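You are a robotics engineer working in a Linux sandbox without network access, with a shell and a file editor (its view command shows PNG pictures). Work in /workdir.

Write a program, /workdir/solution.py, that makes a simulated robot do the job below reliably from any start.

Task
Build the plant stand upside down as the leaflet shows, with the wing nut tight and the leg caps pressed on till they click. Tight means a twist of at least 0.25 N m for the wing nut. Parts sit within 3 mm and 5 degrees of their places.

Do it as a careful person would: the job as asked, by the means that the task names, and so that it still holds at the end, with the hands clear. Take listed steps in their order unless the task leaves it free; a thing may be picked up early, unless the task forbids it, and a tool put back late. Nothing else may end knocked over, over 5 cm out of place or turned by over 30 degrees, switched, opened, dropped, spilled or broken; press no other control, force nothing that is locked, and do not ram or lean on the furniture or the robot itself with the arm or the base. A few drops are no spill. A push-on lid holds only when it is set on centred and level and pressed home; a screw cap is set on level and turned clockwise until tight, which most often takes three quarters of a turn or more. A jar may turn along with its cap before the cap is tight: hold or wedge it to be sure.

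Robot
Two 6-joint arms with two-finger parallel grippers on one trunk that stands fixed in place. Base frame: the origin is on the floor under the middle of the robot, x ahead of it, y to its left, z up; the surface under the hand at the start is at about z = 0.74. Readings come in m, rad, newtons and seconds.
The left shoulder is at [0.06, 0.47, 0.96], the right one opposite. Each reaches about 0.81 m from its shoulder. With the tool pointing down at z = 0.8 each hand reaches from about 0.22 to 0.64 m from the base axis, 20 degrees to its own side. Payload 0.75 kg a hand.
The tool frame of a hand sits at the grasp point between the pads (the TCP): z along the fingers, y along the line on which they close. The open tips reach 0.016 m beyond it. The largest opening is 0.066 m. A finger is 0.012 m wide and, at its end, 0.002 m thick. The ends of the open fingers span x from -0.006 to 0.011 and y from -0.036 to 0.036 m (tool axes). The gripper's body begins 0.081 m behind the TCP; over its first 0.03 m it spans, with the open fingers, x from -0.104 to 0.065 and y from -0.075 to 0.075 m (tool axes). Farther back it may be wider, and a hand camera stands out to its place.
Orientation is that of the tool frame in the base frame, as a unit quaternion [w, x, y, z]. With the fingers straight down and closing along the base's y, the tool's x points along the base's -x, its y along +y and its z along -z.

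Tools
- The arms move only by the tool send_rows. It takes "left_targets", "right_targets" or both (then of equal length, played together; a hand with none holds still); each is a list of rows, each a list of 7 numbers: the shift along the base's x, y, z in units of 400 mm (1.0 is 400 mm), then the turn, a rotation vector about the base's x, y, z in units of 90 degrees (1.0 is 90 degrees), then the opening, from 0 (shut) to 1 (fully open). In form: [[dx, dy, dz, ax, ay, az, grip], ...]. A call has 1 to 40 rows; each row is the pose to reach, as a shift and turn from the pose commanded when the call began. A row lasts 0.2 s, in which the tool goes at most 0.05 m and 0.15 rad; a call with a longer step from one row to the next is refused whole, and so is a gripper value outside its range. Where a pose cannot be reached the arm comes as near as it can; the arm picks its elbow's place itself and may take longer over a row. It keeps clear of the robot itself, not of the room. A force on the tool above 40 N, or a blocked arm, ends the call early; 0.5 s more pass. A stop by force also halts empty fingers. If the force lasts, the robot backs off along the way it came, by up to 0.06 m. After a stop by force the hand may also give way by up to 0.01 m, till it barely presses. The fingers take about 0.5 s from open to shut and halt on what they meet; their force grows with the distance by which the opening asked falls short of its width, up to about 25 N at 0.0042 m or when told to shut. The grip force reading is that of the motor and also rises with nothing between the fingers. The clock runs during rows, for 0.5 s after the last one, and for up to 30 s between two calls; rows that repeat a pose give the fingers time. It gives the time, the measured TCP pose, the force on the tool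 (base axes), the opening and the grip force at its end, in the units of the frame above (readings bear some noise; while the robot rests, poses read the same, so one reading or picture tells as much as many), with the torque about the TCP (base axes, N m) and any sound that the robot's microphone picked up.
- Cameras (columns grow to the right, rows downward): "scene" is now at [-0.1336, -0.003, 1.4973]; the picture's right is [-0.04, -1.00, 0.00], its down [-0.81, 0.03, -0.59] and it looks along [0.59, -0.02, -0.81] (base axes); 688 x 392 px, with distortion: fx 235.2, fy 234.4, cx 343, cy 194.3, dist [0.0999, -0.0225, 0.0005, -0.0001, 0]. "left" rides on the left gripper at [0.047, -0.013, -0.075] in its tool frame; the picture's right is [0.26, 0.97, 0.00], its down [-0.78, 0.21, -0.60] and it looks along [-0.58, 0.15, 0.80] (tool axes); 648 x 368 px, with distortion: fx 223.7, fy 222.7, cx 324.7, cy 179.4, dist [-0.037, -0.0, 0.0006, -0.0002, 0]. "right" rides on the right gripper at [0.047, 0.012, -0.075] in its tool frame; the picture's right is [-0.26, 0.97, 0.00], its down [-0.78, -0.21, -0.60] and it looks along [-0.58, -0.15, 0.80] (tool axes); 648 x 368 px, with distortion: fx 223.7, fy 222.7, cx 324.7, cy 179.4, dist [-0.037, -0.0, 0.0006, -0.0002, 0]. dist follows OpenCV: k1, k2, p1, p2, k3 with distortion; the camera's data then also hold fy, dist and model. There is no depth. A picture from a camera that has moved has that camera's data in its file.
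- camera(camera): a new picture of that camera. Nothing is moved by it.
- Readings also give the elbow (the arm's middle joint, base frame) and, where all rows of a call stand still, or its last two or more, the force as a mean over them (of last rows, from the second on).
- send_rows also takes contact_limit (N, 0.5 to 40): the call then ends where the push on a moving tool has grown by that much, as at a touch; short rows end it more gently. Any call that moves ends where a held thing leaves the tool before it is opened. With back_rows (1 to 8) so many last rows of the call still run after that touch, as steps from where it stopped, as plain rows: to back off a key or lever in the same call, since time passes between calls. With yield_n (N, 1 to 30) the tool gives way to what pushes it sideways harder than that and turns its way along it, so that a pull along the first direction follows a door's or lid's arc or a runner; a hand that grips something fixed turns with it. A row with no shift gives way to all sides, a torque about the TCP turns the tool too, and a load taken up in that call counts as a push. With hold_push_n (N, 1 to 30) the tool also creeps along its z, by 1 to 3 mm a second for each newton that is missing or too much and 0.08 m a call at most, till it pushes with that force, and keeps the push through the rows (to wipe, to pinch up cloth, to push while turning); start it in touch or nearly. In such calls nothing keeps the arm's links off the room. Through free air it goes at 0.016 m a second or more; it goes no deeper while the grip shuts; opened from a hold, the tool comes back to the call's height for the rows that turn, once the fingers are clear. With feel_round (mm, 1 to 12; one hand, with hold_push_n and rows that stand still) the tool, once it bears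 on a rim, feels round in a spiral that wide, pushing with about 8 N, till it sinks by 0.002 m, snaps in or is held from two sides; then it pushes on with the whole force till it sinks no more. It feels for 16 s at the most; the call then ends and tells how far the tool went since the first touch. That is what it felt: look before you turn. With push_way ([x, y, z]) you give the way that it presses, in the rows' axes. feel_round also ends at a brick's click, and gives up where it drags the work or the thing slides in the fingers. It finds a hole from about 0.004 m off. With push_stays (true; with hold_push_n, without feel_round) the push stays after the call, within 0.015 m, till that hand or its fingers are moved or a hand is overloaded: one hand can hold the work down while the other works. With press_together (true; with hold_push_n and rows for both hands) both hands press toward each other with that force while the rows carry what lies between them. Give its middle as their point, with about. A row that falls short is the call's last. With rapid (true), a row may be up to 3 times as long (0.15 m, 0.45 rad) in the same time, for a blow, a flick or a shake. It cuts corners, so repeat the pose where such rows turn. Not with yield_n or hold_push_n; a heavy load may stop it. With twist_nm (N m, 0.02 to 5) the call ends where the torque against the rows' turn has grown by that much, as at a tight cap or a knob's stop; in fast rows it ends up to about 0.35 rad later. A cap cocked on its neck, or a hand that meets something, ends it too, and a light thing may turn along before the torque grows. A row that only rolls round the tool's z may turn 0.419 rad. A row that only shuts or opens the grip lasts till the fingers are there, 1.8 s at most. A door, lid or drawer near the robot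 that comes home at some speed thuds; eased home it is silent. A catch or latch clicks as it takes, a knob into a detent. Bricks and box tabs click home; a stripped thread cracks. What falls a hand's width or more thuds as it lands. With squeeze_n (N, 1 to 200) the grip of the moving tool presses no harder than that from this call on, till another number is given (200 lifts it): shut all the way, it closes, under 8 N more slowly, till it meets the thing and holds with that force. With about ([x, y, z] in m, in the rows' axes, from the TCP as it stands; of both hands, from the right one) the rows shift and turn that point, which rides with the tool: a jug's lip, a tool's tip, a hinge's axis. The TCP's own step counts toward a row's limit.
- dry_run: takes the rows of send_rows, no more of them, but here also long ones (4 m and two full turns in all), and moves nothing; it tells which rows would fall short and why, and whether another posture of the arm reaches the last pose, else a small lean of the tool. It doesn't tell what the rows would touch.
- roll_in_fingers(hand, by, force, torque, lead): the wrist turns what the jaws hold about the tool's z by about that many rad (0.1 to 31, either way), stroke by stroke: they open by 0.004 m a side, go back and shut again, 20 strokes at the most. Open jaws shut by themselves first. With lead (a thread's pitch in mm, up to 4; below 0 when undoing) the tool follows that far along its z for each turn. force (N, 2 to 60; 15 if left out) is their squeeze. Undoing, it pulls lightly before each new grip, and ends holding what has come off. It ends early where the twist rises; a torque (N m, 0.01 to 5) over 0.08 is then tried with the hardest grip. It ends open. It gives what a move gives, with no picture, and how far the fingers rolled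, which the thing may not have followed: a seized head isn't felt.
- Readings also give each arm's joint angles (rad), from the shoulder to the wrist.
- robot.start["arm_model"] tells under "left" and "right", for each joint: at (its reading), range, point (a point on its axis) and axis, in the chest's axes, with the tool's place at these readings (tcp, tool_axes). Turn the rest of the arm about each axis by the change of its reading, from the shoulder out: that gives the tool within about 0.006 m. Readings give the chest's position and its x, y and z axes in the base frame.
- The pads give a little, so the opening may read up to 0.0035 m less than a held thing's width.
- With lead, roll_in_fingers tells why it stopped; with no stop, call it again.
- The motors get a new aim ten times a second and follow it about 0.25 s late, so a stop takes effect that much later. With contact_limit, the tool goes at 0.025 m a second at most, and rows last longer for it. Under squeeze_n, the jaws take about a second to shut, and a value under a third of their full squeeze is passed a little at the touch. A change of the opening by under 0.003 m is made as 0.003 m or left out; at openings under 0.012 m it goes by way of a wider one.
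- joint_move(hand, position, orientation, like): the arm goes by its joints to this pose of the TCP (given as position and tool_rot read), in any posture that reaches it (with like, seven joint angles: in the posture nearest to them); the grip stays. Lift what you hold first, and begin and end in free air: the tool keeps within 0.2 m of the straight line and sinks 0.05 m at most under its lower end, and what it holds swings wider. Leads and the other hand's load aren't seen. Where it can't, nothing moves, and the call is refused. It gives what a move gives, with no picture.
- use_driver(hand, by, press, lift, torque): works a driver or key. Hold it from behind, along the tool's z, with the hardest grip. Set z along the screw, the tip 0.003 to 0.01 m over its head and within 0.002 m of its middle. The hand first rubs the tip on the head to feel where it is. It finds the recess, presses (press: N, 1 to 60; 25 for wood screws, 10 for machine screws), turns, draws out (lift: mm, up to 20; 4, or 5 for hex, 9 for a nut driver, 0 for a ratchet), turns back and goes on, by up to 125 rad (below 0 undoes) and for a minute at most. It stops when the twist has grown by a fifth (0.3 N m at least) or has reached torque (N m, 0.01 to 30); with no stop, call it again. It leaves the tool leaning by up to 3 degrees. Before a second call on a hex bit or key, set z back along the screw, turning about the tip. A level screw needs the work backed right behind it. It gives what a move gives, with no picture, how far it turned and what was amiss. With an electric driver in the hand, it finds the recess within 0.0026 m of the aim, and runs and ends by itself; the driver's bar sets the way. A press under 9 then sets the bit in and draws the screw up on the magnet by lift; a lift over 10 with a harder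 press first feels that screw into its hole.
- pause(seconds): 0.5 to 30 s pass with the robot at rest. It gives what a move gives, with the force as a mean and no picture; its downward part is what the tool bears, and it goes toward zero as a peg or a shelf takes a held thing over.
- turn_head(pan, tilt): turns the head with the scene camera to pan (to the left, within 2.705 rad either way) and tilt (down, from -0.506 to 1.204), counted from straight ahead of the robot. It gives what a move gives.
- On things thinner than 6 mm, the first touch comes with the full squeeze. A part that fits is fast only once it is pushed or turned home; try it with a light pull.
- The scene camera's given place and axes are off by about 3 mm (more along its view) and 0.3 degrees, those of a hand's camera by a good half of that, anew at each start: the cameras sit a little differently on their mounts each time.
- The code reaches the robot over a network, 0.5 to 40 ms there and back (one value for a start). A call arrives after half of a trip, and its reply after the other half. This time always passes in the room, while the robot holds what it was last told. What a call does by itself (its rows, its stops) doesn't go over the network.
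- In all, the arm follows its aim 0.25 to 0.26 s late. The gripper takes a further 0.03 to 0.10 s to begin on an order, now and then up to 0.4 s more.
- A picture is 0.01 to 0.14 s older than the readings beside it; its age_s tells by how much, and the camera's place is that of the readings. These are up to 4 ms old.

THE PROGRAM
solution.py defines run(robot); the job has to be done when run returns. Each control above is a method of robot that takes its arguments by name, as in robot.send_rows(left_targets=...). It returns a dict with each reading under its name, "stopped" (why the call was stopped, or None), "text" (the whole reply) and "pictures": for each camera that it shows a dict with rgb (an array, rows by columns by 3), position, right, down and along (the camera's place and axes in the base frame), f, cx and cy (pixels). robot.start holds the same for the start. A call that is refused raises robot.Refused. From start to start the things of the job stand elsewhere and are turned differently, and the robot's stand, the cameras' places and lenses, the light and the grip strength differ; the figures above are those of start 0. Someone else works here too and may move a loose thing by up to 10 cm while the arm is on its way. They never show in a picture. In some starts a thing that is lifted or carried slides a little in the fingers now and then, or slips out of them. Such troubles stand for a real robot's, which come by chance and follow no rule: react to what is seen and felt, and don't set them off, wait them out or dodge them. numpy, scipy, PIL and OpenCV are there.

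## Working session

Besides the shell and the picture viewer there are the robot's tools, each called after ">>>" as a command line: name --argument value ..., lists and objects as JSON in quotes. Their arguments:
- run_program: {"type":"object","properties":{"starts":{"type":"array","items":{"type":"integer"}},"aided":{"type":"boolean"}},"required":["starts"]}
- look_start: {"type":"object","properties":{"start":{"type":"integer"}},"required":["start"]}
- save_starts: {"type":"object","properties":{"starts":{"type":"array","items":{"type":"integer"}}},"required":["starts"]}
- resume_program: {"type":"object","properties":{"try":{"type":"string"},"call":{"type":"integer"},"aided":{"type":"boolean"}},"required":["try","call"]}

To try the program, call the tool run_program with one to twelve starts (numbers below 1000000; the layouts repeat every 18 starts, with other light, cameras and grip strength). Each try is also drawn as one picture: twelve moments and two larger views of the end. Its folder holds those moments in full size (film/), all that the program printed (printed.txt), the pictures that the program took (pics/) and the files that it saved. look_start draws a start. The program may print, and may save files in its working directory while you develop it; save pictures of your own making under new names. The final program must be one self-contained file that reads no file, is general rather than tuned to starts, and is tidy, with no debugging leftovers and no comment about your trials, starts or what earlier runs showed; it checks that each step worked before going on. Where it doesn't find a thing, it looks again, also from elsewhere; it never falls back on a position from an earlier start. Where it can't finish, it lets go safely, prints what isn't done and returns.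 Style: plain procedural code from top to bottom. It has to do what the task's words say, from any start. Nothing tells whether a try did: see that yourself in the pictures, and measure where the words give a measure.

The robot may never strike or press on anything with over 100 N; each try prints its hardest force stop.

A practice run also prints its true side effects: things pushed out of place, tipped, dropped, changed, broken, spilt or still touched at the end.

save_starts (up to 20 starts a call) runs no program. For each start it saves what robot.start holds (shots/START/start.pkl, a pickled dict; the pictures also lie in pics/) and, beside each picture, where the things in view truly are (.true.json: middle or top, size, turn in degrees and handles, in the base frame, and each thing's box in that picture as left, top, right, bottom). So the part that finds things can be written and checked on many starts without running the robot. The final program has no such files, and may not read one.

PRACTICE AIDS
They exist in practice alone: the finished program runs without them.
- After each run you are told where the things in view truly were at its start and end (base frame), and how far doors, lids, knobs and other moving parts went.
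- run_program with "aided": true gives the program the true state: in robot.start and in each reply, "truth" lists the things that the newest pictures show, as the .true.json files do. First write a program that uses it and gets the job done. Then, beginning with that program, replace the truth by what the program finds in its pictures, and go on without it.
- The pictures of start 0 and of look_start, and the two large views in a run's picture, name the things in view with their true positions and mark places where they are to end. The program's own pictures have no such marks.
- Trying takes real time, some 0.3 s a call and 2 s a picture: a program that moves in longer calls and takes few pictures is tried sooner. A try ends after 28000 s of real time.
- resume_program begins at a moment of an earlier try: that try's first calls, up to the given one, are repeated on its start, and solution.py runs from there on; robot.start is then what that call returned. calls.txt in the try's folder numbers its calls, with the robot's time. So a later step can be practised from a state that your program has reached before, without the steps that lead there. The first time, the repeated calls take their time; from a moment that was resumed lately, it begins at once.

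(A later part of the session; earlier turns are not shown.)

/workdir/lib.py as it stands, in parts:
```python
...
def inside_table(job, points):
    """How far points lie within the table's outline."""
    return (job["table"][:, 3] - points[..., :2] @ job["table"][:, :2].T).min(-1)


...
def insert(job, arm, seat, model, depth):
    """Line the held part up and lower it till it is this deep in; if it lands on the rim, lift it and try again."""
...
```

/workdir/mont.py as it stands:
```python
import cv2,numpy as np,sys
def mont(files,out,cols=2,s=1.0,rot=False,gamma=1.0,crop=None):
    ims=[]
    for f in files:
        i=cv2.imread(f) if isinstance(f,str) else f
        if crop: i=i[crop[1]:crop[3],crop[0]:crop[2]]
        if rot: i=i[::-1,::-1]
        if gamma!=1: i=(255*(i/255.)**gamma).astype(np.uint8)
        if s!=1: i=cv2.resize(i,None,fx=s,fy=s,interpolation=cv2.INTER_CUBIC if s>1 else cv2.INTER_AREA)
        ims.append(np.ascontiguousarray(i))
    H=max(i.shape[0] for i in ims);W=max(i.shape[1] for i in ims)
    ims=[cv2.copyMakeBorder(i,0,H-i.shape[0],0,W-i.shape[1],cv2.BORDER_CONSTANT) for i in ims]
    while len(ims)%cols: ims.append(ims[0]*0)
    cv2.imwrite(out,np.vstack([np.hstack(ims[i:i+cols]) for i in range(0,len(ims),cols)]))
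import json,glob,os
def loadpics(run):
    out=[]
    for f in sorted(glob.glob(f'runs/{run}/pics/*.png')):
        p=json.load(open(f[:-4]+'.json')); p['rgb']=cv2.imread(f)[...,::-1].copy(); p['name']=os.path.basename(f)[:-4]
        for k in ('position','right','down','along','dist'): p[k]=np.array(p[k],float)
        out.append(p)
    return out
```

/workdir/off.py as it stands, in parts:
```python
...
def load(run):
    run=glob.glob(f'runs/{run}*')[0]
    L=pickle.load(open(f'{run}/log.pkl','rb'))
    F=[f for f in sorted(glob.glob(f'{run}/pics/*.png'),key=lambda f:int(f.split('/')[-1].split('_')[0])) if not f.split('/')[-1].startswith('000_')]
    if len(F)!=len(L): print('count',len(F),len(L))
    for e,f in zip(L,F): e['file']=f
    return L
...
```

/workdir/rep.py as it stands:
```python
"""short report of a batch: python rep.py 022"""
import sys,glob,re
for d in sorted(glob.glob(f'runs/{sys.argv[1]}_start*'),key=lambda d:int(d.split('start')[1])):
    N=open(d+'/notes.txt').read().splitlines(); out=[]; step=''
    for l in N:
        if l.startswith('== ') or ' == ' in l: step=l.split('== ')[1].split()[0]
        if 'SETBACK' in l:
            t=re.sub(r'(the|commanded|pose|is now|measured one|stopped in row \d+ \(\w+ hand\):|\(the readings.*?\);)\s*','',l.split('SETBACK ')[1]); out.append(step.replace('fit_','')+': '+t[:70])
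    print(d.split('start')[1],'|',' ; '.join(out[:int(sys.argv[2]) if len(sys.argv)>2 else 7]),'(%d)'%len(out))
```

```bash
cd /workdir && cp -r src old/src_028 && python rep.py 028 | cut -c1-420; awk '/== fit_leg/{p=1} p' runs/028_start128/notes.txt | cut -c1-170 | tail -62
```

```text
100 |  (0)
101 | get_bearings: top is not where it was call 35 ; get_bearings: top is not where it was call 52 ; get_bearings: top is not where it was call 69 ; get_bearings: top is not where it was call 86 ; get_bearings: top is not where it was call 103 ; leg: leg cannot be lined up with its place call 331 ; nut: left arm was stopped: held thing left tool; call 531 (7)
102 | leg: right arm was stopped: held thing left tool; call 213 (1)
103 |  (0)
106 | nut: left arm was stopped: held thing left tool; call 342 (1)
109 | gather_parts: leg has been moved call 111 (1)
110 | share_caps: cap is not where it was call 126 ; leg: right arm was stopped: held thing left tool; call 215 (2)
111 |  (0)
113 | place_top: right arm was stopped: held thing left tool; call 73 ; place_top: leg has been moved call 80 ; leg: leg does not sit well in fingers call 377 (3)
115 | leg: left arm was stopped: held thing left tool; call 294 ; leg: left arm was stopped: held thing left tool; call 306 ; leg: leg does not sit well in fingers call 322 ; leg: left arm was stopped: held thing left tool; call 373 (4)
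125 | share_caps: cap needs anor grasp call 210 ; nut: fingers missed top call 459 ; nut: nut has slipped call 499 (3)
128 | share_caps: right arm was stopped: force on tool passed its limit at 45 N call 129 ; leg: right arm was stopped: held thing left tool; call 351 ; leg: right arm was stopped: held thing left tool; call 364 ; leg: right arm was stopped: held thing left tool; call 378 ; leg: right arm was stopped: held thing left tool; call 392 ; leg: right arm was stopped: held thing left tool; call 406 ; leg: right arm was stopp
 bring right leg cost 0.93 torque 6.4 r 0.416
  aligned 2 [-0.2 -0.   0.2  4.8 -5.6 -1.4] call 326
  sink 0:13.4 0:10.1 0:8.3 0:5.8
  in [-0.2 -0.3  5.8 -1.  -1.1  0.2]
  sink 0:2.2 0:1.2 3:1.1 6:0.9
 inspect leg 258 0.94 [-0.6 -0.3  0.3 -3.7  2.1 -4. ] call 339
== fit_leg call 339 t 22
site [0.43 0.04] 2 0.565 now inf []
 took right top [ 0.435 -0.068  0.76 ] lean 0.31 op 0.009 [-2.5  0.3 -1.1] call 348
TEXT stopped in row 6 (right hand): the held thing left the tool; the commanded pose is now the measured one
SETBACK the right arm was stopped: stopped in row 6 (right hand): the held thing left the tool; the commanded pose is now the measured one call 351
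== fit_leg call 351 t 23
  below 71 0.22 [  4.6  -0.1  -1.5 -55.1  30.9 -50.5]
  found top [ 0.44  -0.064  0.76 ] 4 tilt 0.0 719 0.88
site [0.43 0.04] 2 0.565 now inf []
 took right top [ 0.434 -0.068  0.76 ] lean 0.3 op 0.009 [-0.5  0.4  0.6] call 361
TEXT stopped in row 8 (right hand): the held thing left the tool; the commanded pose is now the measured one
SETBACK the right arm was stopped: stopped in row 8 (right hand): the held thing left the tool; the commanded pose is now the measured one call 364
== fit_leg call 364 t 24
  below 90 0.28 [  1.   -2.4  -0.3 -22.9  13.7   4.2]
  found top [ 0.438 -0.061  0.76 ] 5 tilt 0.0 715 0.87
site [0.43 0.04] 2 0.565 now inf []
 took right top [ 0.433 -0.065  0.76 ] lean 0.3 op 0.009 [0.2 0.6 0.3] call 374
TEXT stopped in row 8 (right hand): the held thing left the tool; the commanded pose is now the measured one
SETBACK the right arm was stopped: stopped in row 8 (right hand): the held thing left the tool; the commanded pose is now the measured one call 378
== fit_leg call 378 t 26
  below 67 0.19 [  1.8  -1.9 -37.2  22.8  -1.7   9.1]
  found top [ 0.438 -0.057  0.76 ] 4 tilt 0.0 720 0.88
site [0.43 0.04] 2 0.565 now inf []
 took right top [ 0.432 -0.061  0.76 ] lean 0.3 op 0.009 [-0.3  0.6 -0.5] call 389
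TEXT stopped in row 7 (right hand): the held thing left the tool; the commanded pose is now the measured one
SETBACK the right arm was stopped: stopped in row 7 (right hand): the held thing left the tool; the commanded pose is now the measured one call 392
== fit_leg call 392 t 28
  below 83 0.24 [  2.7   0.4 -37.7 -19.8 -15.5 -19.2]
  found top [ 0.437 -0.055  0.76 ] 5 tilt 0.0 718 0.87
site [0.43 0.04] 2 0.565 now inf []
 took right top [ 0.431 -0.059  0.76 ] lean 0.3 op 0.009 [0.8 0.5 0.2] call 402
TEXT stopped in row 7 (right hand): the held thing left the tool; the commanded pose is now the measured one
SETBACK the right arm was stopped: stopped in row 7 (right hand): the held thing left the tool; the commanded pose is now the measured one call 406
== fit_leg call 406 t 30
  below 83 0.24 [ -0.   -3.5 -33.3 -71.1  -4.2   9.5]
  found top [ 0.431 -0.049  0.76 ] 6 tilt 0.0 716 0.87
site [0.43 0.03] 2 0.565 now inf []
 took right top [ 0.425 -0.052  0.76 ] lean 0.3 op 0.009 [ 0.7  0.2 -0.2] call 416
TEXT stopped in row 6 (right hand): the held thing left the tool; the commanded pose is now the measured one
SETBACK the right arm was stopped: stopped in row 6 (right hand): the held thing left the tool; the commanded pose is now the measured one call 419
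== fit_leg call 419 t 32
  below 54 0.17 [  0.4   0.7   2.4 -24.3  61.7 -21.4]
  found top [ 0.431 -0.049  0.76 ] 6 tilt 0.0 704 0.86
site [0.43 0.03] 2 0.565 now inf []
 took right top [ 0.425 -0.052  0.76 ] lean 0.3 op 0.009 [0.5 0.1 1.4] call 429
TEXT stopped in row 6 (right hand): the held thing left the tool; the commanded pose is now the measured one
SETBACK the right arm was stopped: stopped in row 6 (right hand): the held thing left the tool; the commanded pose is now the measured one call 432
== fit_leg call 432 t 34
  below 59 0.18 [  3.1   1.1  -5.3 -55.5  31.8 -58.1]
  found top [ 0.43  -0.049  0.76 ] 6 tilt 0.0 704 0.86
site [0.43 0.03] 2 0.565 now inf []
 took right top [ 0.424 -0.052  0.76 ] lean 0.3 op 0.009 [-0.2  0.2  0.2] call 442
TEXT stopped in row 6 (right hand): the held thing left the tool; the commanded pose is now the measured one
SETBACK the right arm was stopped: stopped in row 6 (right hand): the held thing left the tool; the commanded pose is now the measured one call 445
== withdraw call 445 t 36
  below 51 0.15 [  3.3  -2.6  -8.  -21.9   1.8 -13.1]
```

```bash
cd /workdir && grep -n "site\|slid\|took .* top\|bring .* leg" runs/028_start110/notes.txt | cut -c1-150
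```

```text
26:site [ 0.39 -0.  ] 2 0.574 now inf ['leg']
29:site [ 0.39 -0.  ] 2 0.574 now inf []
30: took right top [ 0.53  -0.041  0.76 ] lean 0.3 op 0.009 [0.8 0.4 1.4] call 83
31:  slid 1 2.1 steps 8 lag [  6.7 -18.9  -0.2   1.3   1.5   4.8] [ 3.7  4.  -1. ]
51: bring right leg cost 2.34 torque 9.0 r 0.574
57: bring right leg cost 2.47 torque 9.0 r 0.574
66: bring right leg cost 0.89 torque 6.8 r 0.445
74: bring left leg cost 1.83 torque 8.6 r 0.554
83:  slid 1 0.6 steps 10 lag [-2.  11.3  9.8  3.8  8.8  7.1] [ 7.7 -0.3 -0.6]
86: bring left leg cost 0.77 torque 7.1 r 0.449
```

```bash
cd /workdir && sed -n 1,62p runs/028_start101/notes.txt | cut -c1-130; grep -A14 "inspect disc" runs/028_start125/notes.txt | cut -c1-150; cat > v/q.py <<'E'
import sys; sys.path.insert(0,'/workdir')
from off import *
import lib; lib.note=lambda *a,**k: None
for run in sorted(glob.glob('runs/02[278]_*'),key=lambda r:int(r.split('start')[1])%18):
    name,st=pickle.load(open(sorted(glob.glob(run+'/state_*.pkl'))[-1],'rb'))
    xs=np.arange(0.1,0.5,0.002); out=[]
    for y in (-0.45,-0.12,0.12,0.45):
        ins=inside_table(st,np.c_[xs,np.full(len(xs),y)])>0; out.append(xs[ins.argmax()].round(3) if ins.any() else None)
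    ys=np.arange(-0.8,0.8,0.004); ins=inside_table(st,np.c_[np.full(len(ys),0.45),ys])>0
    print(int(run.split('start')[1])%18,run[5:],*out,' y',ys[ins][[0,-1]].round(2))
E
python v/q.py
```

```text
mount 0.99
mount 1.0
== get_bearings call 3 t 0
  found top [ 0.484 -0.007  0.76 ] 0 tilt 0.0 310 0.88
  found leg [ 0.347 -0.245  0.74 ] -24 tilt 0.0 251 0.98
  found leg [0.42  0.222 0.74 ] 156 tilt 0.0 246 0.92
  found leg [ 0.423 -0.552  0.74 ] 121 tilt 0.0 239 0.9
  found leg [0.546 0.301 0.74 ] -170 tilt 0.0 226 0.87
  found disc [0.423 0.445 0.74 ] 0 tilt 0.0 144 0.91
  calib 239 0.93 1.5 [ -1.    3.1  -1.6  29.6 -23.9  -3.3]
  calib 254 0.89 1.5 [ -0.8  -4.1   6.8  28.9 -27.5  -6.5]
  calib 256 0.88 1.7 [  0.3  -8.3  13.7  26.6 -26.   -4.9]
  calib 265 0.91 1.9 [  0.5 -12.8  18.2  28.  -26.8  -5.5]
  calib 298 0.93 1.7 [  0.2 -11.3  18.2  25.1 -28.1  -4.1]
  calib 222 0.89 1.1 [  0.7   2.4  -6.7 -16.   14.2 -13.1]
  calib 216 0.66 4.3 [ -1.8 -18.5  13.   -3.6  16.5 -11.7]
  calib 259 0.91 5.0 [  0.4 -28.1  28.1  -9.2  14.9 -12.6]
  calib 295 0.92 5.3 [  0.4 -25.3  22.8  -9.5  17.  -15.5]
  calib 268 0.92 6.4 [  1.8 -16.8  14.6 -17.   17.4  -9.2]
SETBACK the top is not where it was call 35
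== get_bearings call 35 t 5
  found top [ 0.484 -0.007  0.76 ] 0 tilt 0.0 308 0.87
  calib 233 0.91 0.9 [ -0.7   1.8  -4.3 -18.2   9.8 -16.2]
  calib 213 0.65 4.3 [ -4.8 -25.4  22.6  -4.6  10.1 -17.1]
  calib 272 0.93 5.7 [ -0.8 -24.1  25.2 -14.7  13.7  -8.9]
  calib 295 0.93 6.0 [ -0.6 -20.   18.2 -15.2  16.  -10.4]
  calib 271 0.93 6.7 [  0.6 -15.3  13.2 -19.3  17.3  -7.4]
SETBACK the top is not where it was call 52
== get_bearings call 52 t 7
  found top [ 0.484 -0.007  0.76 ] 0 tilt 0.0 311 0.88
  calib 215 0.87 1.1 [  0.8   2.6  -5.7 -21.3  12.6 -11.6]
  calib 207 0.63 4.3 [ -5.2 -36.7  40.1  -7.7   5.4 -17.5]
  calib 273 0.94 5.6 [ -1.2 -27.5  30.1 -16.2  13.2  -9.8]
  calib 299 0.94 6.0 [ -0.7 -23.1  22.7 -16.9  15.1 -10.5]
  calib 273 0.93 6.6 [  0.4 -17.   15.4 -20.4  17.   -7.8]
SETBACK the top is not where it was call 69
== get_bearings call 69 t 9
  found top [ 0.484 -0.007  0.76 ] 0 tilt 0.0 313 0.89
  calib 235 0.88 1.1 [  1.8   2.8  -4.4 -21.3  11.7 -11.7]
  calib 210 0.64 4.8 [ -3.9 -30.   32.   -9.3   9.1 -12.9]
  calib 251 0.92 5.4 [ -0.8 -31.2  33.1 -12.9  13.4 -11.1]
  calib 289 0.91 5.6 [ -0.5 -28.2  27.7 -13.3  14.9 -12.5]
  calib 271 0.92 6.4 [  0.6 -18.4  17.2 -18.7  16.4  -8.3]
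SETBACK the top is not where it was call 86
== get_bearings call 86 t 10
  found top [ 0.484 -0.007  0.76 ] 0 tilt 0.0 316 0.9
  calib 223 0.87 1.0 [ -0.1   2.4  -4.2 -20.3   9.8 -14.8]
  calib 209 0.64 4.4 [ -5.1 -26.5  25.8  -5.7   8.6 -18.3]
  calib 272 0.93 5.8 [ -0.9 -22.8  23.7 -15.3  14.4 -11. ]
  calib 298 0.94 6.1 [ -0.5 -19.9  18.6 -15.8  15.6 -11.5]
  calib 270 0.92 6.6 [  0.5 -15.1  13.2 -19.4  17.2  -8.8]
SETBACK the top is not where it was call 103
== get_bearings call 103 t 12
  found top [ 0.484 -0.007  0.76 ] 0 tilt 0.0 308 0.87
  calib 210 0.91 0.9 [ -0.    2.   -5.6 -17.1  13.8 -16.2]
  calib 254 0.89 0.9 [  2.1  -0.5   0.5 -19.   12.7 -10.6]
  calib 291 0.94 1.0 [  2.9   1.9  -5.2 -19.5  17.5  -9.2]
  calib 298 0.94 1.6 [  2.9   2.4  -7.3 -19.9  19.4  -7.4]
  calib 267 0.92 1.5 [  3.5   2.5  -8.2 -22.3  20.1  -5.2]
  found cap [ 0.295 -0.398  0.74 ] 21 tilt 0.0 89 0.88
  found cap [ 0.613 -0.438  0.74 ] -4 tilt 0.0 84 0.86
  found cap [ 0.398 -0.434  0.74 ] 27 tilt 0.0 92 0.9
 inspect disc 117 0.87 [   0.2   -1.5    0.7   -3.2    0.7 -323.4] call 448
== fit_nut call 448 t 29
site [ 0.37 -0.  ] 2 0.565 now inf []
 took left top [0.351 0.002 0.76 ] lean 0.01 op 0.0296 [-1.2 -0.1 -2.4] call 457
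SETBACK the fingers missed the top call 459
== fit_nut call 459 t 31
  found top [0.354 0.003 0.76 ] 5 tilt 0.0 1282 0.92
 relocate left nut to [0.484 0.316 0.74 ]
 took left nut [0.659 0.242 0.74 ] lean 0.3 op 0.0186 [ 0.6 -0.2  0.6] call 468
  hold nut 68 0.83 [ -0.2  -0.7   1.2 -35.6   2.2  -6.1]
  hold nut 73 0.87 [-0.3  0.6  0.1 36.3  6.5 -0.3]
  watch nut 1.0 0.15 106 0.81 [ 0.1 -0.   1.3] call 480
 took left nut [0.486 0.316 0.74 ] lean 0.0 op 0.0188 [ 0.1 -0.8  0.3] call 483
 bring left nut cost 0.58 torque 5.5 r 0.551
  aligned 1 [-0.3  0.   0.9 -2.8  0.4 -0. ] call 490
0 027_start72 0.248 0.248 0.248 0.248  y [-0.72  0.58]
0 022_start72 0.248 0.248 0.248 0.248  y [-0.72  0.58]
1 028_start109 0.264 0.266 0.268 0.274  y [-0.72  0.52]
1 022_start73 0.264 0.264 0.264 0.266  y [-0.72  0.52]
2 028_start110 0.29 0.26 0.278 0.304  y [-0.68  0.63]
2 028_start128 0.316 0.314 0.314 0.314  y [-0.67  0.62]
2 027_start92 0.314 0.314 0.314 0.316  y [-0.69  0.62]
3 028_start111 0.264 0.266 0.268 0.268  y [-0.72  0.57]
3 027_start93 0.276 0.274 0.274 0.274  y [-0.72  0.56]
3 022_start75 0.266 0.268 0.27 0.272  y [-0.72  0.57]
4 022_start76 0.266 0.266 0.268 0.27  y [-0.72  0.57]
4 027_start94 0.262 0.262 0.264 0.264  y [-0.72  0.58]
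5 028_start113 0.248 0.248 0.248 0.248  y [-0.57  0.72]
5 027_start77 0.248 0.248 0.248 0.248  y [-0.59  0.72]
5 022_start77 0.248 0.248 0.248 0.248  y [-0.58  0.72]
6 022_start78 0.248 0.248 0.248 0.248  y [-0.63  0.67]
6 027_start78 0.248 0.248 0.248 0.248  y [-0.63  0.67]
7 028_start115 0.248 0.248 0.248 0.248  y [-0.63  0.68]
7 022_start79 0.248 0.248 0.248 0.248  y [-0.62  0.69]
7 027_start79 0.248 0.248 0.248 0.248  y [-0.62  0.69]
8 022_start80 0.248 0.248 0.248 0.248  y [-0.62  0.68]
8 027_start98 0.248 0.248 0.248 0.248  y [-0.63  0.66]
9 027_start99 0.248 0.248 0.248 0.248  y [-0.72  0.58]
9 022_start81 0.248 0.248 0.248 0.248  y [-0.72  0.56]
10 022_start82 0.264 0.264 0.264 0.264  y [-0.71  0.58]
10 028_start100 0.266 0.264 0.264 0.268  y [-0.72  0.57]
11 022_start83 0.248 0.248 0.248 0.248  y [-0.67  0.62]
11 028_start101 0.248 0.248 0.248 0.248  y [-0.68  0.62]
12 028_start102 0.268 0.266 0.264 0.262  y [-0.58  0.72]
12 022_start84 0.27 0.266 0.266 0.268  y [-0.58  0.72]
13 028_start103 0.248 0.248 0.248 0.248  y [-0.59  0.72]
14 027_start86 0.248 0.248 0.248 0.248  y [-0.68  0.62]
15 027_start87 0.26 0.26 0.26 0.26  y [-0.63  0.67]
16 028_start106 0.248 0.248 0.248 0.248  y [-0.63  0.67]
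17 027_start89 0.248 0.248 0.248 0.248  y [-0.72  0.52]
17 028_start125 0.248 0.248 0.248 0.248  y [-0.72  0.52]
```

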